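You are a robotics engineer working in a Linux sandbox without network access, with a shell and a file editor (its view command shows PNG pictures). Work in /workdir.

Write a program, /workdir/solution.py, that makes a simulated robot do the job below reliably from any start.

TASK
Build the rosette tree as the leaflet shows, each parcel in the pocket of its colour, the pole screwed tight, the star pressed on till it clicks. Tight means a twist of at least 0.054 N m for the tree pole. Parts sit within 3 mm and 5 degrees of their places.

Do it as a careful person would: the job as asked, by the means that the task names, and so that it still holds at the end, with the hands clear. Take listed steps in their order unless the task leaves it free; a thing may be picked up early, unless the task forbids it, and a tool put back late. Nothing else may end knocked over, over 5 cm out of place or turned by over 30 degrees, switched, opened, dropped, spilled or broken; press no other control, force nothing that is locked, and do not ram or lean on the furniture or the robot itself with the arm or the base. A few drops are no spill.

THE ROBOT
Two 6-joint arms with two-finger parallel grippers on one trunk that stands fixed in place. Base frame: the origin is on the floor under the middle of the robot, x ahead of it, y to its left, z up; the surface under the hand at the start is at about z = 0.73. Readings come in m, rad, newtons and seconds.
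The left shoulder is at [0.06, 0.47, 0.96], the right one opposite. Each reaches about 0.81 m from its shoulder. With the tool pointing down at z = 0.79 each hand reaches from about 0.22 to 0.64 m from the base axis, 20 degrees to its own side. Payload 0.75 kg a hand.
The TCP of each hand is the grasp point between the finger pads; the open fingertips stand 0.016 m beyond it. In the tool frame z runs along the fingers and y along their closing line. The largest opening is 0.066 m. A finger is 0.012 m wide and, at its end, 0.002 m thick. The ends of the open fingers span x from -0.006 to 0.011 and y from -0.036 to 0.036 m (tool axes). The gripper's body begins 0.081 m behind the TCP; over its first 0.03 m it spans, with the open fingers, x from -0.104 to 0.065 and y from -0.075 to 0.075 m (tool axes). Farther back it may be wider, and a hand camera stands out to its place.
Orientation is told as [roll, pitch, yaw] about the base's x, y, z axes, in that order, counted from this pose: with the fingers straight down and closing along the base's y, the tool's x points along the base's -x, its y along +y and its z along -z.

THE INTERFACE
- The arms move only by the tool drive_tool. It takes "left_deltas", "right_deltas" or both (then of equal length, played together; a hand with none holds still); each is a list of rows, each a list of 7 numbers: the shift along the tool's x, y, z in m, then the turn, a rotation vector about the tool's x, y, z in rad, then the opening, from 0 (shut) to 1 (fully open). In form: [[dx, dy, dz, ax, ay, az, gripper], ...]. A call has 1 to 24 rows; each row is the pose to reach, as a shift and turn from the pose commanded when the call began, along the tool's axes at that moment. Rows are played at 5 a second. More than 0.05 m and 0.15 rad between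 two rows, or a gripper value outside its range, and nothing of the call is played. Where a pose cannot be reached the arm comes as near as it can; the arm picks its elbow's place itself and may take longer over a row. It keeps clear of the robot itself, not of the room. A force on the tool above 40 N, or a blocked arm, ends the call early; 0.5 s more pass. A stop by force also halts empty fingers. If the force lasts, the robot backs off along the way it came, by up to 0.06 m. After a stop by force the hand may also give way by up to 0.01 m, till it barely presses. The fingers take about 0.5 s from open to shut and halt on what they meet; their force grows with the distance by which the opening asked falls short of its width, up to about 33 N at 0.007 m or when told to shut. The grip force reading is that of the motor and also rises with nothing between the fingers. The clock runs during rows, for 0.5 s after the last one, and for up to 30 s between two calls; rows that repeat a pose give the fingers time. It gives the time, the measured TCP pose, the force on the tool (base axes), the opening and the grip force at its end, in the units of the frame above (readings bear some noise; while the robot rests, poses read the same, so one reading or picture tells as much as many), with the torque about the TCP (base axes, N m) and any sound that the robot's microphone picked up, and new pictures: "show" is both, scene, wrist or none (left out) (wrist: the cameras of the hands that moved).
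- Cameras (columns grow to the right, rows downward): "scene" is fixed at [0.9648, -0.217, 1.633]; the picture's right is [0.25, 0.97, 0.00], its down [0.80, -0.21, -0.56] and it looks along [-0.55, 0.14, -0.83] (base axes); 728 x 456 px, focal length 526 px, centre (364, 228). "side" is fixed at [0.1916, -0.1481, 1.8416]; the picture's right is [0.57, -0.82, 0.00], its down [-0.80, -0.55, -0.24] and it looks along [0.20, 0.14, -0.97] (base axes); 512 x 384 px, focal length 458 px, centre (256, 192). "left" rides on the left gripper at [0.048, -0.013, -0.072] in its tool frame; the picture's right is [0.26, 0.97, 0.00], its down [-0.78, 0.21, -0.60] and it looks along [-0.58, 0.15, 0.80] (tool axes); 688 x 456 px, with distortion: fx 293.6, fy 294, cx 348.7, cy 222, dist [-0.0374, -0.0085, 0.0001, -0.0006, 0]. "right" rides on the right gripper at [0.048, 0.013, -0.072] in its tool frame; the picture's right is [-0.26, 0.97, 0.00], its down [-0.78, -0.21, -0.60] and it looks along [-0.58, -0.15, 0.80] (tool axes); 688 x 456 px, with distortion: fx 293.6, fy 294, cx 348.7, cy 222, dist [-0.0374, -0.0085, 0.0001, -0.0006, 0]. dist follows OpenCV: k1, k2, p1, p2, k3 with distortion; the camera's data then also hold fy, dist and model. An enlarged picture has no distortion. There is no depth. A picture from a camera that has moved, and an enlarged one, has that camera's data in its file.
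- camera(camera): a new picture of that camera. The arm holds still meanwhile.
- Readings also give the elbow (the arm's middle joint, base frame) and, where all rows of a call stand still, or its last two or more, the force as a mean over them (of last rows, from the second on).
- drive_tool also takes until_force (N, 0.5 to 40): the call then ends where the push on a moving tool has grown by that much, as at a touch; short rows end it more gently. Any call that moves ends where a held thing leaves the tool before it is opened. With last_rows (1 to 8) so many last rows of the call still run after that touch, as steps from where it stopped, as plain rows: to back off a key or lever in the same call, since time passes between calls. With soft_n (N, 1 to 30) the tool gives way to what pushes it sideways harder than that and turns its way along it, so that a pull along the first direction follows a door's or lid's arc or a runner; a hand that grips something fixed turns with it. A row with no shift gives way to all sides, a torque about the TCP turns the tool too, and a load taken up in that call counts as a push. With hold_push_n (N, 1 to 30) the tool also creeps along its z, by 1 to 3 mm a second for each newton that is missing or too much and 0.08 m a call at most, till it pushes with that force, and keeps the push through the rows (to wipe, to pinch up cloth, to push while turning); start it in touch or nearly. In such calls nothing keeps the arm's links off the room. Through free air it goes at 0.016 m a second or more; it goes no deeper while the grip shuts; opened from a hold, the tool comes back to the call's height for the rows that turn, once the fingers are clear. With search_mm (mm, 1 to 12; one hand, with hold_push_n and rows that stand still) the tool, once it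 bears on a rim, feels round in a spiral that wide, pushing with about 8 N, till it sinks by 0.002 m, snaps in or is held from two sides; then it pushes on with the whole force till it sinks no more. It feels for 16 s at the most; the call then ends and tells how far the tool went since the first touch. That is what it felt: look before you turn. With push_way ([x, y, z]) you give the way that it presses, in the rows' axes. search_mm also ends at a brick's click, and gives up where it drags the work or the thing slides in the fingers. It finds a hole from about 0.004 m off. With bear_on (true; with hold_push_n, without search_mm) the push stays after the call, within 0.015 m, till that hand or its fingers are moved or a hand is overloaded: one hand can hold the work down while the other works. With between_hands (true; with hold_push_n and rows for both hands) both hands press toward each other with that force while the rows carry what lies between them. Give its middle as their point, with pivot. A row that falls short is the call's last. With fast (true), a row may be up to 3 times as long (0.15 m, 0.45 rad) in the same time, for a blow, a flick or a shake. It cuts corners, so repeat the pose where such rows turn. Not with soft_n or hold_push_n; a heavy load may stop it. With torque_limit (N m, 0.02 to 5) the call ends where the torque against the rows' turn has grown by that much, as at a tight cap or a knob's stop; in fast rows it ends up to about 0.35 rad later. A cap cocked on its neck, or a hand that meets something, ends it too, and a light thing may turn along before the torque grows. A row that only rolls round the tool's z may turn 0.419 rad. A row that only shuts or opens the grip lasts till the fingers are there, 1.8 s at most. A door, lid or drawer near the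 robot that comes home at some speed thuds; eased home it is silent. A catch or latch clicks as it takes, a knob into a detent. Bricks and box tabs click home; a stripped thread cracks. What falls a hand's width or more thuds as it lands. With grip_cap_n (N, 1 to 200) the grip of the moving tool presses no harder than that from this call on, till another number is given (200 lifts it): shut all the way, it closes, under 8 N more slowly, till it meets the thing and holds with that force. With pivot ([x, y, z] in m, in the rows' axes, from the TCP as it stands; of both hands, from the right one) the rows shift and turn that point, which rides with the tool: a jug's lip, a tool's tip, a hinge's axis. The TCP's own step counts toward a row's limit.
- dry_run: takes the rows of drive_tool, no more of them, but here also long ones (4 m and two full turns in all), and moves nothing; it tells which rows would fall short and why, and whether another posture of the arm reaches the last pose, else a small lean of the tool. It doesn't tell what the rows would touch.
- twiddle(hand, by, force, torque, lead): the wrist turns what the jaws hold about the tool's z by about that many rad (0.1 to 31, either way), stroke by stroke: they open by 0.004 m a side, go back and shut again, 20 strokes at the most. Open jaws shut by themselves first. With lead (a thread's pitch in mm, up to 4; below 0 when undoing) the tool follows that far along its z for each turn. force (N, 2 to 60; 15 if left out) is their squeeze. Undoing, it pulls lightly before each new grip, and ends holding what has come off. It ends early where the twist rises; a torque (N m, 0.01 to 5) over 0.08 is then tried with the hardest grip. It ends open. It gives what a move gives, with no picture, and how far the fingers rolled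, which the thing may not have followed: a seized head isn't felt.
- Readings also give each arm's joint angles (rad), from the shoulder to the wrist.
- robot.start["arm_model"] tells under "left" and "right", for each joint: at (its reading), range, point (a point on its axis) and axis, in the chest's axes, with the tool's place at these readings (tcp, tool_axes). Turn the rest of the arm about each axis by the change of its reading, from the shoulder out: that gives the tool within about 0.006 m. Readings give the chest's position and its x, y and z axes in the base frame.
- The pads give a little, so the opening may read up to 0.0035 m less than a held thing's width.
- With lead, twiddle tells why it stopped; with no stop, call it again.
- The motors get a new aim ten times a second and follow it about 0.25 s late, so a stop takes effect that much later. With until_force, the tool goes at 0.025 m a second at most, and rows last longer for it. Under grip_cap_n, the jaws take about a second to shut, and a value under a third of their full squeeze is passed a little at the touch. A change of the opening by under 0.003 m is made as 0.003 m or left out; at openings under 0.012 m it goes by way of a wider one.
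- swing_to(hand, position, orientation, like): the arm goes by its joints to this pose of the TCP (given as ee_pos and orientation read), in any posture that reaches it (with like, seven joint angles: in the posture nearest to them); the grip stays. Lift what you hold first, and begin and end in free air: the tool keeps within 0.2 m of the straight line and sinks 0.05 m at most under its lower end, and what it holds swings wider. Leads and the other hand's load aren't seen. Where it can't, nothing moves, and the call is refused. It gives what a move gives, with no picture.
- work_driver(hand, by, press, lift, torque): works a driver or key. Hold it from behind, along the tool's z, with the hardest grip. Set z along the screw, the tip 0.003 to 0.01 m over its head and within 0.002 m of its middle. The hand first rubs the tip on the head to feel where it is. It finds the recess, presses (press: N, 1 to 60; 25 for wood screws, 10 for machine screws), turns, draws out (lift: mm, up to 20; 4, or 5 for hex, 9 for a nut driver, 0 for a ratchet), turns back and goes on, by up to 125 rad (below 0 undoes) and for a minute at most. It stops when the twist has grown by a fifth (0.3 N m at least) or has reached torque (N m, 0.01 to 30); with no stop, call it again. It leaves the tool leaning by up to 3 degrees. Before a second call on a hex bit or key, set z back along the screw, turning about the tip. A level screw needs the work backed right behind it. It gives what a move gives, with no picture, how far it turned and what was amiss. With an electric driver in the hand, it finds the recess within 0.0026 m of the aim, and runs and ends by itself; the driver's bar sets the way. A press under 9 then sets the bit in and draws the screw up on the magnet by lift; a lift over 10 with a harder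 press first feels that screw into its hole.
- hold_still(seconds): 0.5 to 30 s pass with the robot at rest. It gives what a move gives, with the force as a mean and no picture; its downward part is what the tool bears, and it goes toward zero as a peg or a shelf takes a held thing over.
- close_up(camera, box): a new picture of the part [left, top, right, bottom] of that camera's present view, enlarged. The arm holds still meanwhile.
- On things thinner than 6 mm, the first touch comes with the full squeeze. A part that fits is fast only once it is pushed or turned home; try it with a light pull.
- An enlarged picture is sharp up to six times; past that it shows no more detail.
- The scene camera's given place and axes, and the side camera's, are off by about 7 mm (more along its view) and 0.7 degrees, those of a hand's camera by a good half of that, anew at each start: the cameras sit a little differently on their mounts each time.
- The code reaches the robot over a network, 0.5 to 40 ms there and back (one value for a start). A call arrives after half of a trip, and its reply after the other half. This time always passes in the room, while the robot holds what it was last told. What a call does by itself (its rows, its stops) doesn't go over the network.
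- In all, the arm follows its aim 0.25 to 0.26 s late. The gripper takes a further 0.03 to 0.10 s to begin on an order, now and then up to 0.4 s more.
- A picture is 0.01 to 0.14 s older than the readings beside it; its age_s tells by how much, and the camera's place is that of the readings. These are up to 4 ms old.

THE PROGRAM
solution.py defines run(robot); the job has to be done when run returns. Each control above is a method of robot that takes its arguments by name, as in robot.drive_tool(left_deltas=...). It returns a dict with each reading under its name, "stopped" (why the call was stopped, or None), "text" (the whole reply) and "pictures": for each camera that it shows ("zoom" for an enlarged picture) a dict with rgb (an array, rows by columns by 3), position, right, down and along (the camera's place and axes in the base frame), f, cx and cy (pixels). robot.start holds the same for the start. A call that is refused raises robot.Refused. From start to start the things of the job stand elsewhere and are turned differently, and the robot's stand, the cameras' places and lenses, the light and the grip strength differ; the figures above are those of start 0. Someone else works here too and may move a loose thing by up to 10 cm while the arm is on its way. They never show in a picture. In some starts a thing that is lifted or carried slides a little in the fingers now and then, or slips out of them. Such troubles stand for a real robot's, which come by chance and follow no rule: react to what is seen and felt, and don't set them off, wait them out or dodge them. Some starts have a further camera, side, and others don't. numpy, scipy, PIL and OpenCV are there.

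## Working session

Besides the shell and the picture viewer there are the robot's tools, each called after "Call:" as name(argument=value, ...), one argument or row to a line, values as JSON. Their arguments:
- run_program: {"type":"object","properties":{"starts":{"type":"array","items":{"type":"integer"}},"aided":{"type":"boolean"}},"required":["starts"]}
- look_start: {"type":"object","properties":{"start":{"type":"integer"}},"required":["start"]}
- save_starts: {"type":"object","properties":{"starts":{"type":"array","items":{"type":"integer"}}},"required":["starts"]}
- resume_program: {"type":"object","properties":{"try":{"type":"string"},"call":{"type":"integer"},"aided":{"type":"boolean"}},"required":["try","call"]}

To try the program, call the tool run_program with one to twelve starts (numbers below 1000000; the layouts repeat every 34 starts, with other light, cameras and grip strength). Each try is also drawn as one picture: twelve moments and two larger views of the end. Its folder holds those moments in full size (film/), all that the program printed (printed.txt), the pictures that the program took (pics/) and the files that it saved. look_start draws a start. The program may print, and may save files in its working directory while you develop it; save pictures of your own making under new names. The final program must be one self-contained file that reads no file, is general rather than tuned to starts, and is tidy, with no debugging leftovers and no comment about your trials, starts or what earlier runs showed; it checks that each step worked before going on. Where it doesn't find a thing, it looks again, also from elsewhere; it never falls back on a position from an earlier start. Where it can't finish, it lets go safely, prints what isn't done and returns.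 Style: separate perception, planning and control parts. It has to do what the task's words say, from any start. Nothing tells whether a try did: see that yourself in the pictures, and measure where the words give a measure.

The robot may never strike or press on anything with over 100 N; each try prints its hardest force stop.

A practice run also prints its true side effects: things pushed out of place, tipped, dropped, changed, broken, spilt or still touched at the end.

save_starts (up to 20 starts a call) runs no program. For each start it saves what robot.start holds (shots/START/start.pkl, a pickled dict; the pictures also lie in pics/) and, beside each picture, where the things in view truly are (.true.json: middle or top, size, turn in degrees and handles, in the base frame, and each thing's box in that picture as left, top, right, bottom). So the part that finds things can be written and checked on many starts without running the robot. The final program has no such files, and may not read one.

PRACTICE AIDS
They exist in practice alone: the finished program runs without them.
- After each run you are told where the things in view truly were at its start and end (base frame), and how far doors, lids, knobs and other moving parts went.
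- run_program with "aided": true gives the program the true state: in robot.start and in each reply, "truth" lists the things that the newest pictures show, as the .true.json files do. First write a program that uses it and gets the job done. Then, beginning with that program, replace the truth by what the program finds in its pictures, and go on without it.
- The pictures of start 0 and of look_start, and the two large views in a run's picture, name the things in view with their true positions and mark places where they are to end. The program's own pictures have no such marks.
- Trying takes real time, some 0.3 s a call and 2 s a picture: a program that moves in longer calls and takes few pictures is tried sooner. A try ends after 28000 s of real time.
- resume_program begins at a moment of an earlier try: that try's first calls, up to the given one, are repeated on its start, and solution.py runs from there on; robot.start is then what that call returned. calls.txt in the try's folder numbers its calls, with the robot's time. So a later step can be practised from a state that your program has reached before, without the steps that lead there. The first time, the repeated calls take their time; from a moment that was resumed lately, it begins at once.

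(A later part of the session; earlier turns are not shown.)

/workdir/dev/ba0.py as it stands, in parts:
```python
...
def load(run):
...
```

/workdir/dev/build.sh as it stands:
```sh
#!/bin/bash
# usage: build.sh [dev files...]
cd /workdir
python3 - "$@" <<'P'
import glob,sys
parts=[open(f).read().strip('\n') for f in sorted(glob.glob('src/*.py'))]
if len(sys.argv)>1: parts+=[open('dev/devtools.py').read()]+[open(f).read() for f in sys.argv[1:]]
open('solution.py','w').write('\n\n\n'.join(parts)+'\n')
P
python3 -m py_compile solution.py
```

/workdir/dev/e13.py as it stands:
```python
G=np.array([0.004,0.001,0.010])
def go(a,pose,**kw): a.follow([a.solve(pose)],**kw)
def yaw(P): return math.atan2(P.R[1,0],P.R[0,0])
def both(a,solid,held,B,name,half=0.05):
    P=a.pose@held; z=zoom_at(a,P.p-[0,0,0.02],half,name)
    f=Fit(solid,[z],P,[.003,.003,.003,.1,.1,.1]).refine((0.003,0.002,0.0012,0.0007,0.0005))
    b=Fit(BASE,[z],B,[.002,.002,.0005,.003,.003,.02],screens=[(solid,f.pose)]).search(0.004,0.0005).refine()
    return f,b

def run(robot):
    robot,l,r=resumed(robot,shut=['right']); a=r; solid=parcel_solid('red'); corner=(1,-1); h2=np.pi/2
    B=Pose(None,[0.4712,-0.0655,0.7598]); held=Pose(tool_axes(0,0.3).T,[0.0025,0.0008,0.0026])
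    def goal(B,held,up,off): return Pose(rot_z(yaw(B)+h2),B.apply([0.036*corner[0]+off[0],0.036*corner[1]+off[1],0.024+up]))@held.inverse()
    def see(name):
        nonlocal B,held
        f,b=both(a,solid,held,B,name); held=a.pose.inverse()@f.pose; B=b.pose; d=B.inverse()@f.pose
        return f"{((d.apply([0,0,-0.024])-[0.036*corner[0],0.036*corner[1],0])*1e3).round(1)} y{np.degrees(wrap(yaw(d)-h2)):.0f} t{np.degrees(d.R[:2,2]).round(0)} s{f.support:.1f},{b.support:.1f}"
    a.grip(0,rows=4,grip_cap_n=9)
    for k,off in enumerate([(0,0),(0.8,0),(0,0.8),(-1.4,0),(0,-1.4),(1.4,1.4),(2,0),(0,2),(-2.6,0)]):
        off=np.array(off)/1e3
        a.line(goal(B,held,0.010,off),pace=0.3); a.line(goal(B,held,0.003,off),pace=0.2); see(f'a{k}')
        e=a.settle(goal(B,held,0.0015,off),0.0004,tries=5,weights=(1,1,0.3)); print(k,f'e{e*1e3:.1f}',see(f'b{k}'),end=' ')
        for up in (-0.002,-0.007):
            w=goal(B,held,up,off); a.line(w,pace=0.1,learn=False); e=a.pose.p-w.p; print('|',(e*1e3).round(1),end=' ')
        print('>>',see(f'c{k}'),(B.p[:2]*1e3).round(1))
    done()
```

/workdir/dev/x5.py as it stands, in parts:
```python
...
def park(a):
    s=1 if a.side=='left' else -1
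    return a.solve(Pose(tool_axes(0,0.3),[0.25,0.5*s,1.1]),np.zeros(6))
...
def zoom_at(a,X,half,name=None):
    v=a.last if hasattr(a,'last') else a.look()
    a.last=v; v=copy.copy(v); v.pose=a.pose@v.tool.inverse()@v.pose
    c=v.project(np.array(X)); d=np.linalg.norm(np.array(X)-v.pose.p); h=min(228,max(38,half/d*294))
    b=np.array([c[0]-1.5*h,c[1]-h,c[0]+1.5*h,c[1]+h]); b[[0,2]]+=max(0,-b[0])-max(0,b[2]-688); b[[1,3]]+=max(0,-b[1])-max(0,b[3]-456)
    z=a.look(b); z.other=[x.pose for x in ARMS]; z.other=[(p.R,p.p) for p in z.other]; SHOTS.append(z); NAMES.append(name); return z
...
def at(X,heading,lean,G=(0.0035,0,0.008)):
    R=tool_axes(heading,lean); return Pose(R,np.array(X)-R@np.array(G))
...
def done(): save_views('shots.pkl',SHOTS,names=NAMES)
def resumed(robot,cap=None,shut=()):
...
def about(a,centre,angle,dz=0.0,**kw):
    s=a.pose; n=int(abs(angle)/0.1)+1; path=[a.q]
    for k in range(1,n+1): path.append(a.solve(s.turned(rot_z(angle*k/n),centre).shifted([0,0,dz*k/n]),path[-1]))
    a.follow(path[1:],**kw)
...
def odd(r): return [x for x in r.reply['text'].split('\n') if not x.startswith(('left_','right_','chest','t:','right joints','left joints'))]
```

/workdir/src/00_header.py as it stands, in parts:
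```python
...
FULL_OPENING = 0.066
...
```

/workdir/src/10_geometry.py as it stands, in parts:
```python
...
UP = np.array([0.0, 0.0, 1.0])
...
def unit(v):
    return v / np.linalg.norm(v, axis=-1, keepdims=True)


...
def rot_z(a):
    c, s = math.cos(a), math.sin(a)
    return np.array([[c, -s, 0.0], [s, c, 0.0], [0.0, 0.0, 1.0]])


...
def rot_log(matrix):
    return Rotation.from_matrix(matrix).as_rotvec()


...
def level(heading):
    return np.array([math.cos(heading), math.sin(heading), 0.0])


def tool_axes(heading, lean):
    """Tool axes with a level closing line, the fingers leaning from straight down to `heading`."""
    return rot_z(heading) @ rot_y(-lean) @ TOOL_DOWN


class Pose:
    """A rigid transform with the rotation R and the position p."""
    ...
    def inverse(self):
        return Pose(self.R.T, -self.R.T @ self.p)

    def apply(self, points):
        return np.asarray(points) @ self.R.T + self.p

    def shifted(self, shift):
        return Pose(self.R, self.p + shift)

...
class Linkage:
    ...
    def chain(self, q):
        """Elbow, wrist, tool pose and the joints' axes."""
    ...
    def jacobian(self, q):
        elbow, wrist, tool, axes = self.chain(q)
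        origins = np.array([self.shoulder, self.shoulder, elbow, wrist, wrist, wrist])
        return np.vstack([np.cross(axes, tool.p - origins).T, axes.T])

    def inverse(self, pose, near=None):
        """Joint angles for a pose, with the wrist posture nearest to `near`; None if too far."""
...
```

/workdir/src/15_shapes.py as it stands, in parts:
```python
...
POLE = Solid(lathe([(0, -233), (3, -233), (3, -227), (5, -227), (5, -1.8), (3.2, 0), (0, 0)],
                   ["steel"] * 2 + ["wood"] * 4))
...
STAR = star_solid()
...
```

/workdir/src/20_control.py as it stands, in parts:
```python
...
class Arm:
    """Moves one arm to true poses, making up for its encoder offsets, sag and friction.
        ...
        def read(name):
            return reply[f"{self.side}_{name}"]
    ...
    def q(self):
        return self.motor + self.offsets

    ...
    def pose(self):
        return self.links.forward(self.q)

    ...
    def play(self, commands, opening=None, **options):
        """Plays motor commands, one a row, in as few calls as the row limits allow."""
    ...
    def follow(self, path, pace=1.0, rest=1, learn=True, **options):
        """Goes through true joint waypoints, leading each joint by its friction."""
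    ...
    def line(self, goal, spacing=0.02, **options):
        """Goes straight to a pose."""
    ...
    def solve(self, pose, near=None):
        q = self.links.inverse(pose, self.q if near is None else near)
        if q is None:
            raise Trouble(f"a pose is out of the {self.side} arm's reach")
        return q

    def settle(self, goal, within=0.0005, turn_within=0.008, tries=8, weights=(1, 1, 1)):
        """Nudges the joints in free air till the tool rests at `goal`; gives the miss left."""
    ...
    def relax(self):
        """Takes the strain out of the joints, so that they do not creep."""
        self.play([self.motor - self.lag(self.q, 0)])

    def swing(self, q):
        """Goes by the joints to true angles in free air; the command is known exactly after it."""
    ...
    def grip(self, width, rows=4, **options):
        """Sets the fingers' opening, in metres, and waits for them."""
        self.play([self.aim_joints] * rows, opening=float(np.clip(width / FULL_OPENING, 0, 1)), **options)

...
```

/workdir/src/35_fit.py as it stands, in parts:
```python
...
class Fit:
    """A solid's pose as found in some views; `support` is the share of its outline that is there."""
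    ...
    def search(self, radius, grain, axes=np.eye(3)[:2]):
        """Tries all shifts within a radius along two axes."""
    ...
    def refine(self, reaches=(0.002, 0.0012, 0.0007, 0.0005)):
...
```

```bash
cd /workdir && cat > dev/e14.py <<'E'
def lag(self, q, way):
    _, _, tool, axes = self.links.chain(q)
    upper, fore = math.sin(q[1] + 0.2), math.sin(q[1] + q[2])
    weight = axes @ np.cross(UP, tool.R[:, 2])
    hand, roll, pitch = weight[1], weight[3], weight[4]
    rising = np.array([-3.2, -3.3 + 8 * upper + 1.1 * fore + 3.5 * hand, -4.5 + 4.2 * fore + 1.7 * hand,
                       -3.5+4.9*roll-1.1*abs(roll), -4.5 + 4.9 * pitch-1.1*abs(pitch), -4.5]) * 1e-3 + self.learned_lag[1]
    falling = np.array([2.4, 5.6 + 28.8 * upper + 21.5 * fore + 4.9 * hand, 14 * fore - 1.9 * hand,
                        4.5+4.9*roll+1.1*abs(roll), 2.8 + 4.9 * pitch+1.1*abs(pitch), 3.0]) * 1e-3 + self.learned_lag[-1]
    return (rising * (1 + way) + falling * (1 - way)) / 2
Arm.lag=lag
LOG=[]
def step(self,goal,rate,rows=2,wr=0.5):
    now=self.pose; miss=np.r_[goal.p-now.p,rot_log(goal.R@now.R.T)]
    scale=np.r_[1,1,1,[0.06]*3]; J=self.links.jacobian(self.q)*scale[:,None]
    d=np.linalg.solve(J.T@J+0.012**2*np.eye(6),J.T@(miss*scale))
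    way=np.sign(d)*(np.abs(d)>self.AT_REST); before=self.motor; target=before+d*np.abs(way)
    self.play([target-self.lag(self.q,way)]*rows)
    LOG.append((self.side,before,target,way,self.aim_joints,self.motor))
    for w in(1,-1): self.learned_lag[w]+=rate*np.array([1,1,1,wr,wr,wr])*np.clip(self.motor-target,-0.008,0.008)*(way==w)
def run(robot):
    robot,l,r=resumed(robot); l.swing(park(l)); r.swing(park(r)); rng=np.random.default_rng(0)
    P=[((0.50,-0.40,0.80),np.pi/2,0.3),((0.46,-0.1,0.84),0,0.4),((0.40,0.0,0.83),np.pi/2,0.9),((0.33,-0.2,0.80),0.1,0.92),((0.47,-0.06,1.0),1.2,0.92),((0.45,0.05,1.0),0.6,0.92),((0.40,-0.3,0.82),np.pi/2,0.0),((0.44,-0.05,0.88),0.7,1.4)]
    for rate,wr in((0,0),(0.5,0),(0.5,1),(0.85,0.5)):
        E=[]
        r.learned_lag={1:np.zeros(6),-1:np.zeros(6)}
        for p,h,le in P:
            g=Pose(tool_axes(h,le),p); r.swing(r.solve(Pose(g.R,[min(p[0],0.4),p[1],max(p[2],0.95)]),np.zeros(6))); r.line(g.shifted([0,0,0.035]),learn=False)
            for up in(0.018,0.008): step(r,g.shifted([0,0,up]),rate,3,wr)
            g=g.shifted(np.r_[rng.uniform(-1.5e-3,1.5e-3,2),0]); e=[]
            for up in(0.006,0.004,0.002,0.0,-0.003,-0.006):
                step(r,g.shifted([0,0,up]),rate,2,wr); e.append((r.pose.p-g.p-[0,0,up])*1e3)
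            E.append(e); r.line(Pose(g.R,[min(p[0],0.4),p[1],max(p[2],0.95)]),learn=False)
        E=np.array(E); L=np.linalg.norm(E[...,:2],axis=2); print(rate,wr,'lat rms',np.sqrt((L**2).mean(0)).round(2),'max',L.max(0).round(1),'z',np.sqrt((E[...,2]**2).mean(0)).round(2),'by pose',L[:,2:].mean(1).round(1))
    pickle.dump(LOG,open('log.pkl','wb'))
E
dev/build.sh dev/x5.py dev/e14.py
```

```text
(no output)
```

Call:
run_program(
  starts=[5],
)

```text
start 5: the program ran to its end; ended at 468 s after 356 calls; force stops 0; side effects: none; picture: runs/024_start5/film.png
truly, at the start (base frame, m): red toy parcel middle [0.36, -0.136, 0.751], turned 157.0 degrees; blue toy parcel middle [0.276, 0.049, 0.751], turned -32.0 degrees; red toy parcel middle [0.569, -0.052, 0.751], turned -116.0 degrees; blue toy parcel middle [0.545, -0.234, 0.751], turned 135.0 degrees; tree trunk middle [0.567, 0.004, 0.764], turned -104.0 degrees; giant green rosette middle [0.532, 0.202, 0.751], turned -90.0 degrees; red spacer bead middle [0.443, 0.367, 0.735], turned 123.0 degrees; huge cream rosette middle [0.571, -0.416, 0.749], turned -99.0 degrees; red spacer bead middle [0.367, 0.095, 0.744], turned 81.0 degrees; large green rosette middle [0.442, -0.217, 0.75], turned -90.0 degrees; red spacer bead middle [0.251, 0.173, 0.744], turned -5.0 degrees; medium cream rosette middle [0.442, 0.09, 0.75], turned -90.0 degrees; red spacer bead middle [0.256, -0.035, 0.744], turned -129.0 degrees; small green rosette middle [0.395, -0.4, 0.75], turned 68.0 degrees; red spacer bead middle [0.302, -0.008, 0.744], turned -50.0 degrees; little cream rosette middle [0.328, 0.219, 0.749], turned 49.0 degrees
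truly, at the end (base frame, m): red toy parcel middle [0.36, -0.136, 0.751], turned 157.0 degrees; blue toy parcel middle [0.276, 0.049, 0.751], turned -32.0 degrees; red toy parcel middle [0.569, -0.052, 0.751], turned -116.0 degrees; blue toy parcel middle [0.545, -0.234, 0.751], turned 135.0 degrees; tree trunk middle [0.567, 0.004, 0.764], turned -104.0 degrees; giant green rosette middle [0.532, 0.202, 0.751], turned -90.0 degrees; red spacer bead middle [0.443, 0.367, 0.735], turned 123.0 degrees; huge cream rosette middle [0.571, -0.416, 0.749], turned -99.0 degrees; red spacer bead middle [0.367, 0.095, 0.744], turned 81.0 degrees; large green rosette middle [0.442, -0.217, 0.75], turned -90.0 degrees; red spacer bead middle [0.251, 0.173, 0.744], turned -5.0 degrees; medium cream rosette middle [0.442, 0.09, 0.75], turned -90.0 degrees; red spacer bead middle [0.256, -0.035, 0.744], turned -129.0 degrees; small green rosette middle [0.395, -0.4, 0.75], turned 68.0 degrees; red spacer bead middle [0.302, -0.008, 0.744], turned -50.0 degrees; little cream rosette middle [0.328, 0.219, 0.749], turned 49.0 degrees
0 0 lat rms [1.22 1.24 1.06 1.07 0.91 1.11] max [2.  2.  1.9 1.9 1.5 2. ] z [1.04 0.85 0.86 0.75 0.8  0.83] by pose [0.4 0.5 1.  1.8 0.5 0.7 0.3 1.7]
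0.5 0 lat rms [0.8  0.73 0.61 0.75 0.83 0.82] max [1.1 1.2 0.9 1.1 1.4 1.4] z [0.77 0.99 0.61 0.99 0.89 0.81] by pose [0.5 1.1 0.6 0.7 0.5 1.  0.3 0.5]
0.5 1 lat rms [0.88 0.99 0.81 0.8  0.94 0.86] max [1.3 1.5 1.2 1.9 1.7 1.6] z [0.77 0.98 0.73 0.53 0.99 0.56] by pose [0.9 0.7 0.9 1.6 0.6 0.5 0.4 0.3]
0.85 0.5 lat rms [1.03 0.94 0.84 0.7  0.95 0.71] max [1.3 1.7 1.2 1.4 1.7 1.3] z [1.06 0.56 0.52 0.87 0.31 1.05] by pose [0.9 0.9 0.5 0.3 0.8 0.7 0.6 0.9]
```

```bash
cd /workdir && python3 - <<'E'
exec(open('tmp/pre.py').read())
L=pickle.load(open('runs/024_start5/log.pkl','rb'))
B=np.array([l[1] for l in L]);T=np.array([l[2] for l in L]);W=np.array([l[3] for l in L]);C=np.array([l[4] for l in L]);M=np.array([l[5] for l in L])
E=(M-T)*1e3
for blk in range(4):
    s=slice(64*blk,64*blk+64); k=(np.arange(64)%8)>=2
    e=E[s][k]; w=W[s][k]
    print(blk,'moving',np.array([np.sqrt((e[w[:,j]!=0,j]**2).mean()) for j in range(6)]).round(1),'still',np.array([np.sqrt((e[w[:,j]==0,j]**2).mean()) if (w[:,j]==0).any() else 0 for j in range(6)]).round(1),(w==0).mean(0).round(2))
np.set_printoptions(precision=1,linewidth=220)
for i in list(range(64+8,64+16))+list(range(64+40,64+48))+list(range(64+24,64+32)): print(i%8,'want',(T[i]-B[i])*1e3,'got',(M[i]-B[i])*1e3,'res',(M[i]-C[i])*1e3)
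E
```

```text
0 moving [0.9 2.3 3.9 3.2 3.2 4.1] still [0.5 0.  0.6 3.  1.1 2.5] [0.25 0.   0.04 0.12 0.06 0.19]
1 moving [0.8 1.7 3.  5.1 3.8 4.8] still [0.4 0.5 0.6 1.3 2.8 2.2] [0.42 0.02 0.06 0.15 0.06 0.1 ]
2 moving [1.3 1.8 2.5 5.5 3.4 4.5] still [0.3 0.  1.  3.  1.6 0.5] [0.17 0.   0.06 0.08 0.15 0.04]
3 moving [1.5 1.5 2.  5.  3.9 4.7] still [0.2 0.5 1.  8.7 0.5 2.5] [0.12 0.02 0.08 0.02 0.02 0.06]
0 want [ -1.1  23.9  13.4  -4.2 -34.6  13.1] got [ -2.7  25.7   9.2  -2.2 -34.5   8.9] res [ 1.3  7.5 -3.   8.1  4.1 -8.7]
1 want [  1.4  13.8  12.8  -9.1 -23.1  15.4] got [  0.6  14.6   9.8 -10.  -21.2  17.3] res [-3.4  7.4 -4.   5.2  5.9 -2.6]
2 want [ 1.7  0.5  8.7 -3.2 -8.8  4.2] got [ 0.4  0.8  5.9 -2.  -6.   3.9] res [-4.3  7.4 -5.2  7.3  6.7 -4.8]
3 want [ 1.3  2.8  4.7 -3.1 -7.7  3. ] got [ 1.6  1.6  7.9 -3.6 -7.6  8.1] res [-3.3  6.  -0.7  5.5  4.   0.6]
4 want [ 0.   4.2 -1.  -1.8 -5.3 -1.7] got [-0.4  4.3 -0.5 -1.5 -1.5 -3.5] res [-1.1  6.7 11.2  6.4  7.7  1.2]
5 want [ 0.   3.3  0.6 -1.4 -7.7  3.6] got [  0.7   1.3   9.8  -9.  -17.9  10.9] res [-0.   4.7  6.8 -1.5 -6.4  2.8]
6 want [-0.4  6.4 -5.6  3.8  1.9 -2.1] got [-0.4  5.7  0.1  5.9 -1.  -3.9] res [ 2.1  5.  16.6 -0.3 -6.8  1.1]
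7 want [ 0.   6.  -4.4 -3.3 -2.7  4.1] got [-0.2  7.  -5.8 -0.2 -7.7  1.8] res [-0.9  6.3 12.2  9.1 -1.1 -6.8]
0 want [ -3.8  10.2  41.5 -24.2 -42.4  29.4] got [ -3.7   6.5  46.6 -21.1 -46.   28.2] res [ 1.7  3.4  4.2  9.7  2.7 -5.7]
1 want [ -0.5  10.2  18.7 -27.1 -23.9  30.2] got [ -0.7   9.8  18.9 -19.2 -24.4  21.2] res [  1.4   4.9   1.8  14.3   5.7 -13.5]
2 want [ -0.4   8.6  -5.4 -15.5  -4.7  16.5] got [ -0.   10.1  -6.1 -23.7  -6.5  24. ] res [ 1.9  6.6 16.5 -1.9  4.4  3. ]
3 want [ 0.4  0.   5.5 -2.  -2.8  4.1] got [  0.4   0.5  12.1 -11.  -10.7   9.1] res [-3.2 28.7  8.3 -2.5 -1.8  0.4]
4 want [ 0.   0.8 -1.3  2.1  2.   3. ] got [-0.1  0.3 -4.6 12.1 11.1  2. ] res [-0.9  5.5 13.5  7.7  6.7 -5.5]
5 want [  0.    2.6   5.4 -10.8 -11.3   2.9] got [  0.1   2.6   0.6  -6.9 -12.3   1.1] res [-0.6  5.6  0.2 10.3  5.1 -6.3]
6 want [ -0.4   2.4  10.7 -10.1  -5.8   9.3] got [ -0.5   2.6   8.3  -8.4 -11.2   8.8] res [ 1.6  5.9  0.1  8.1  0.7 -4.9]
7 want [ 0.   2.1  8.8 -9.7 -1.9  9.9] got [ -0.2   1.1   7.5 -12.9  -4.9  15.8] res [-1.   4.8  0.1  3.2  3.   1.4]
0 want [ -1.7  60.3  -2.7 -48.2   4.6  71.1] got [ -2.   63.2  -0.4 -55.8  10.5  79.2] res [ 1.6  6.1  8.8 -1.3 -2.7  3.7]
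1 want [  0.7  35.9  -5.  -32.    3.7  46.1] got [  0.9  34.4  -3.7 -39.8   6.4  52.1] res [-3.3  3.5  8.2 -1.7 -6.   1.5]
2 want [-1.1 11.1 -2.2 -7.9  1.1 11.9] got [ -1.6   7.1  -0.6 -15.8   0.1  12.4] res [ 1.4  0.6  8.7 -2.  -9.8 -4. ]
3 want [ 0.  11.4 -2.   0.   2.6 10.1] got [-0.8 14.  -1.9 -3.5  6.4 12.5] res [-1.7  5.3  7.9 -1.9 -5.  -2.1]
4 want [ 1.2  5.2 -1.2 -2.9 -1.7  6.9] got [ 0.9  3.5 -1.1 -7.   0.6  9.8] res [-3.8  2.3  7.8  1.9  2.3 -1.6]
5 want [ 0.3  9.1 -1.  -2.4  0.   6.1] got [ 0.5  6.7  0.  -9.9  0.1 13.1] res [-3.4  0.7  8.7 -1.6 -4.4  2.5]
6 want [-0.3 13.6 -2.5 -1.9  1.4  6.2] got [ 0.2 13.8 -2.3 -3.8  6.6  5.3] res [ 2.1  2.2  8.4  3.9 -3.7 -5.4]
7 want [-0.3 11.3 -2.5 -5.4 -2.6 12.3] got [-0.1 14.1 -2.  -5.6  0.3  9.7] res [ 2.   5.   8.6  5.6  2.9 -7.1]
```

```bash
cd /workdir && python3 - <<'E'
s=open('dev/e14.py').read()
s=s[:s.index('def run(')]
s+='''
def go(a,pose,**kw): a.follow([a.solve(pose)],**kw)
def run(robot):
    robot,l,r=resumed(robot)
    H=np.array([0.4716,-0.0655,0.7598]); T=H+[0.0,0,0.118]; TOP=np.array([0.4721,-0.0646,0.9897]); G=np.array([0.002,0.001,0.008])
    r.grip(0.025); r.line(at(T,0,1.4,G))
    for gz in (-0.005,-0.015):
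        G=np.array([0.001,0.001,gz])
        r.line(at(T,0.7,1.4,G)); r.line(at(T,1.2,1.4,G)); r.settle(at(T,1.2,1.4,G),0.001,tries=4); r.grip(0,rows=5,grip_cap_n=200); print(gz,r.width,r.reply['right_grasp_force'],r.reply['right_ft_torque'])
        for k in range(2): about(r,T,-0.5,pace=0.6); print('  ',r.reply['right_ft_torque'],odd(r))
        r.grip(0.025); r.line(at(T,0.5,1.4,G))
    r.line(r.pose.shifted(-0.08*r.pose.R[:,2])); l.swing(park(l))
    z=unit(np.array([0.988,0.017,-0.155])); x=unit(UP-z*z[2]); S=Pose(np.array([x,np.cross(z,x),z]).T,[0.252,-0.157,0.752])
    LAM=1.4; G=np.array([0.0025,0.001,0.006])
    def grasp(flip):
        R=tool_axes(np.pi,LAM)@rot_z(np.pi*flip); return Pose(R,np.array([0,0,0.014])-R@G)
    r.opening=0.042/FULL_OPENING
    for flip in(0,1): print(flip,r.solve(S@grasp(flip),np.zeros(6)).round(2),(S@grasp(flip)).R[:,0].round(2))
    flip=int((S@grasp(0)).R[0,0]>0); g=S@grasp(flip)
    r.follow([r.solve(g.shifted([0.03,0,0.2]),np.zeros(6))]); r.line(g.shifted([0.0,0,0.06])); r.relax(); v1=zoom_at(r,S.apply([0,0,0.025]),0.035,'s1')
    r.line(g.shifted([0.02,0.0,0.03])); r.relax(); v2=zoom_at(r,S.apply([0,0,0.025]),0.035,'s2')
    f=Fit(STAR,[v1,v2],S,[.005]*3+[.1]*3).search(0.005,0.001).refine((0.003,0.002,0.0012,0.0007,0.0005)); S=f.pose; print('star',(S.p*1e3).round(1),S.R.round(2).tolist(),f.support)
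    g=S@grasp(flip); r.line(g.shifted([0,0,0.02])); r.line(g,pace=0.4); r.settle(g,0.0008,tries=4); zoom_at(r,S.apply([0,0,0.025]),0.035,'at')
    r.grip(0,rows=7,grip_cap_n=14); print('grip',r.width,r.reply['right_grasp_force']); held=r.pose.inverse()@S
    r.line(g.shifted([0,0,0.05])); r.relax(); v=zoom_at(r,(r.pose@held).apply([0,0,0.025]),0.035,'held')
    f=Fit(STAR,[v],r.pose@held,[.003]*3+[.1]*3).refine((0.003,0.002,0.0012,0.0007,0.0005)); print('held',f.support,(f.pose.p-(r.pose@held).p)*1e3,np.degrees(rot_log(f.pose.R@(r.pose@held).R.T))); held=r.pose.inverse()@f.pose
    r.line(g.shifted([0.02,-0.1,0.22]))
    def over(up,h=0.0): return Pose(rot_z(h+np.pi),TOP+[0,0,up])@held.inverse()
    print('final q',r.solve(over(0.03)).round(2),r.q.round(2))
    r.follow([r.solve(over(0.04).shifted([-0.08,0,0]))]); r.line(over(0.02)); r.line(over(0.008),pace=0.3); r.relax()
    v=zoom_at(r,TOP+[0,0,0.02],0.045,'over')
    f=Fit(STAR,[v],r.pose@held,[.003]*3+[.1]*3).refine((0.003,0.002,0.0012,0.0007,0.0005)); held=r.pose.inverse()@f.pose
    p=Fit(POLE,[v],Pose(None,TOP),[.002,.002,.001,.01,.01,.001],screens=[(STAR,f.pose)]).search(0.004,0.0005).refine(); print('over',f.support,p.support,(f.pose.p-p.pose.p)*1e3,np.degrees(f.pose.R[:2,2])); TOP=p.pose.p
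    go(l,Pose(tool_axes(-1.1,1.0),TOP-0.12*level(-1.1)+[0,0,0.03])); l.relax()
    for up in(0.005,0.003,0.001,-0.002,-0.005,-0.008,-0.012,-0.016):
        step(r,over(up),0.5*(up>0),2,0); print(up,((r.pose.p-over(up).p)*1e3).round(1),r.force[2],odd(r))
    zoom_at(l,TOP+[0,0,0.015],0.04,'on_l'); zoom_at(r,TOP+[0,0,0.015],0.04,'on')
    r.relax(); r.grip(0.042); r.line(r.pose.shifted([-0.04,0,0])); r.relax(); zoom_at(l,TOP+[0,0,0.015],0.04,'free_l'); zoom_at(r,TOP+[0,0,0.015],0.04,'free')
    done()
'''
open('dev/e15.py','w').write(s)
E
dev/build.sh dev/x5.py dev/e15.py
```

```text
(no output)
```

Call:
resume_program(
  try="013_start5",
  call=165,
)

```text
start 5: the program ran to its end; ended at 356 s after 69 calls; force stops 0; side effects: none; picture: runs/025_start5/film.png
truly, at the start (base frame, m): red toy parcel middle [0.36, -0.136, 0.751], turned 157.0 degrees; blue toy parcel middle [0.276, 0.049, 0.751], turned -32.0 degrees; red toy parcel middle [0.569, -0.052, 0.751], turned -116.0 degrees; blue toy parcel middle [0.545, -0.234, 0.751], turned 135.0 degrees; tree trunk middle [0.567, 0.004, 0.764], turned -104.0 degrees; giant green rosette middle [0.532, 0.202, 0.751], turned -90.0 degrees; red spacer bead middle [0.443, 0.367, 0.735], turned 123.0 degrees; huge cream rosette middle [0.571, -0.416, 0.749], turned -99.0 degrees; red spacer bead middle [0.367, 0.095, 0.744], turned 81.0 degrees; large green rosette middle [0.442, -0.217, 0.75], turned -90.0 degrees; red spacer bead middle [0.251, 0.173, 0.744], turned -5.0 degrees; medium cream rosette middle [0.442, 0.09, 0.75], turned -90.0 degrees; red spacer bead middle [0.256, -0.035, 0.744], turned -129.0 degrees; small green rosette middle [0.395, -0.4, 0.75], turned 68.0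 degrees; red spacer bead middle [0.302, -0.008, 0.744], turned -50.0 degrees; little cream rosette middle [0.328, 0.219, 0.749], turned 49.0 degrees
truly, at the end (base frame, m): red toy parcel middle [0.36, -0.136, 0.751], turned 157.0 degrees; blue toy parcel middle [0.276, 0.049, 0.751], turned -33.0 degrees; red toy parcel middle [0.569, -0.052, 0.751], turned -116.0 degrees; blue toy parcel middle [0.545, -0.234, 0.751], turned 135.0 degrees; tree trunk middle [0.567, 0.004, 0.764], turned -104.0 degrees; giant green rosette middle [0.532, 0.202, 0.751], turned -90.0 degrees; red spacer bead middle [0.443, 0.367, 0.735], turned 123.0 degrees; huge cream rosette middle [0.571, -0.417, 0.749], turned -100.0 degrees; red spacer bead middle [0.367, 0.095, 0.744], turned 81.0 degrees; large green rosette middle [0.442, -0.217, 0.75], turned -90.0 degrees; red spacer bead middle [0.251, 0.173, 0.744], turned -5.0 degrees; medium cream rosette middle [0.442, 0.09, 0.75], turned -90.0 degrees; red spacer bead middle [0.256, -0.035, 0.744], turned -129.0 degrees; small green rosette middle [0.395, -0.4, 0.75], turned 68.0 degrees; red spacer bead middle [0.302, -0.008, 0.744], turned -50.0 degrees; little cream rosette middle [0.328, 0.219, 0.749], turned 49.0 degrees
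-0.005 0.0053 29.0 [0.01, 0.13, -0.07]
   [-0.22, 0.23, 0.13] []
   [-0.04, 0.36, 0.2] []
-0.015 0.0026 29.0 [0.22, -0.01, 0.08]
   [-0.14, 0.2, 0.17] []
   [0.0, 0.31, 0.3] []
0 [0.85 0.61 1.82 0.3  0.95 0.63] [-0.95 -0.02  0.32]
1 [ 0.86  0.6   1.83  0.3   0.95 -2.5 ] [ 0.95  0.02 -0.32]
star [ 252.3 -157.8  748.8] [[0.14, 0.0, 0.99], [-0.1, -1.0, 0.01], [0.99, -0.1, -0.14]] 0.7207267219311105
grip 0.0281 12.4
held 0.4452155050965887 [ 0.7279 -0.6888  0.0717] [-3.8725 -1.5317  2.0241]
final q [ 1.08  0.4   1.65  1.48 -0.97 -1.09] [0.58 0.02 1.88 0.25 1.46 0.51]
over 0.8165507870970293 0.9380258463498552 [-1.5698 -0.079   8.5001] [1.664  2.2213]
0.005 [-1.2 -1.7 -1.9] 1.2 []
0.003 [ 0.5 -0.8 -0.8] 2.0 []
0.001 [-0.1 -1.   0.4] -4.9 []
-0.002 [-0.5 -0.   0.9] 3.9 []
-0.005 [-0.4 -0.3  2. ] 3.8 []
-0.008 [0.1 0.1 0.8] 4.1 []
-0.012 [0.1 0.5 1.3] 5.8 []
-0.016 [-0.1  0.7  4.4] 7.1 []
```

```bash
cd /workdir && ls && ls dev src tmp | head -120 && wc -l src/* && cat dev/build.sh
```

```text
__pycache__
dev
pics
runs
shots
solution.py
src
start0
tmp
dev:
ba0.py
base0.py
build.sh
devtools.py
e1.py
e10.py
e11.py
e12.py
e13.py
e14.py
e15.py
e2.py
e3.py
e4.py
e5.py
e6.py
e7.py
e8.py
e9.py
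ik0.py
kin0.py
plot.py
x5.py

src:
00_header.py
10_geometry.py
15_shapes.py
20_control.py
30_views.py
35_fit.py

tmp:
a.png
a1.py
a2.py
a3.py
a4.py
a5.py
a6.py
a7.py
b.png
big0.pkl
big5.pkl
big8.pkl
c.png
cal5.txt
cal_004_start0.pkl
cal_004_start5.pkl
cal_004_start8.pkl
d.png
m0.png
m12.png
m18.png
m6.png
mk_tracks.py
o0.png
o10.png
ortho.py
pre.py
show.py
t1.py
t2.py
t3.py
tr_004_start0.pkl
tr_004_start5.pkl
tr_004_start8.pkl
   13 src/00_header.py
  143 src/10_geometry.py
  128 src/15_shapes.py
  182 src/20_control.py
  141 src/30_views.py
  115 src/35_fit.py
  722 total
#!/bin/bash
# usage: build.sh [dev files...]
cd /workdir
python3 - "$@" <<'P'
import glob,sys
parts=[open(f).read().strip('\n') for f in sorted(glob.glob('src/*.py'))]
if len(sys.argv)>1: parts+=[open('dev/devtools.py').read()]+[open(f).read() for f in sys.argv[1:]]
open('solution.py','w').write('\n\n\n'.join(parts)+'\n')
P
python3 -m py_compile solution.py
```

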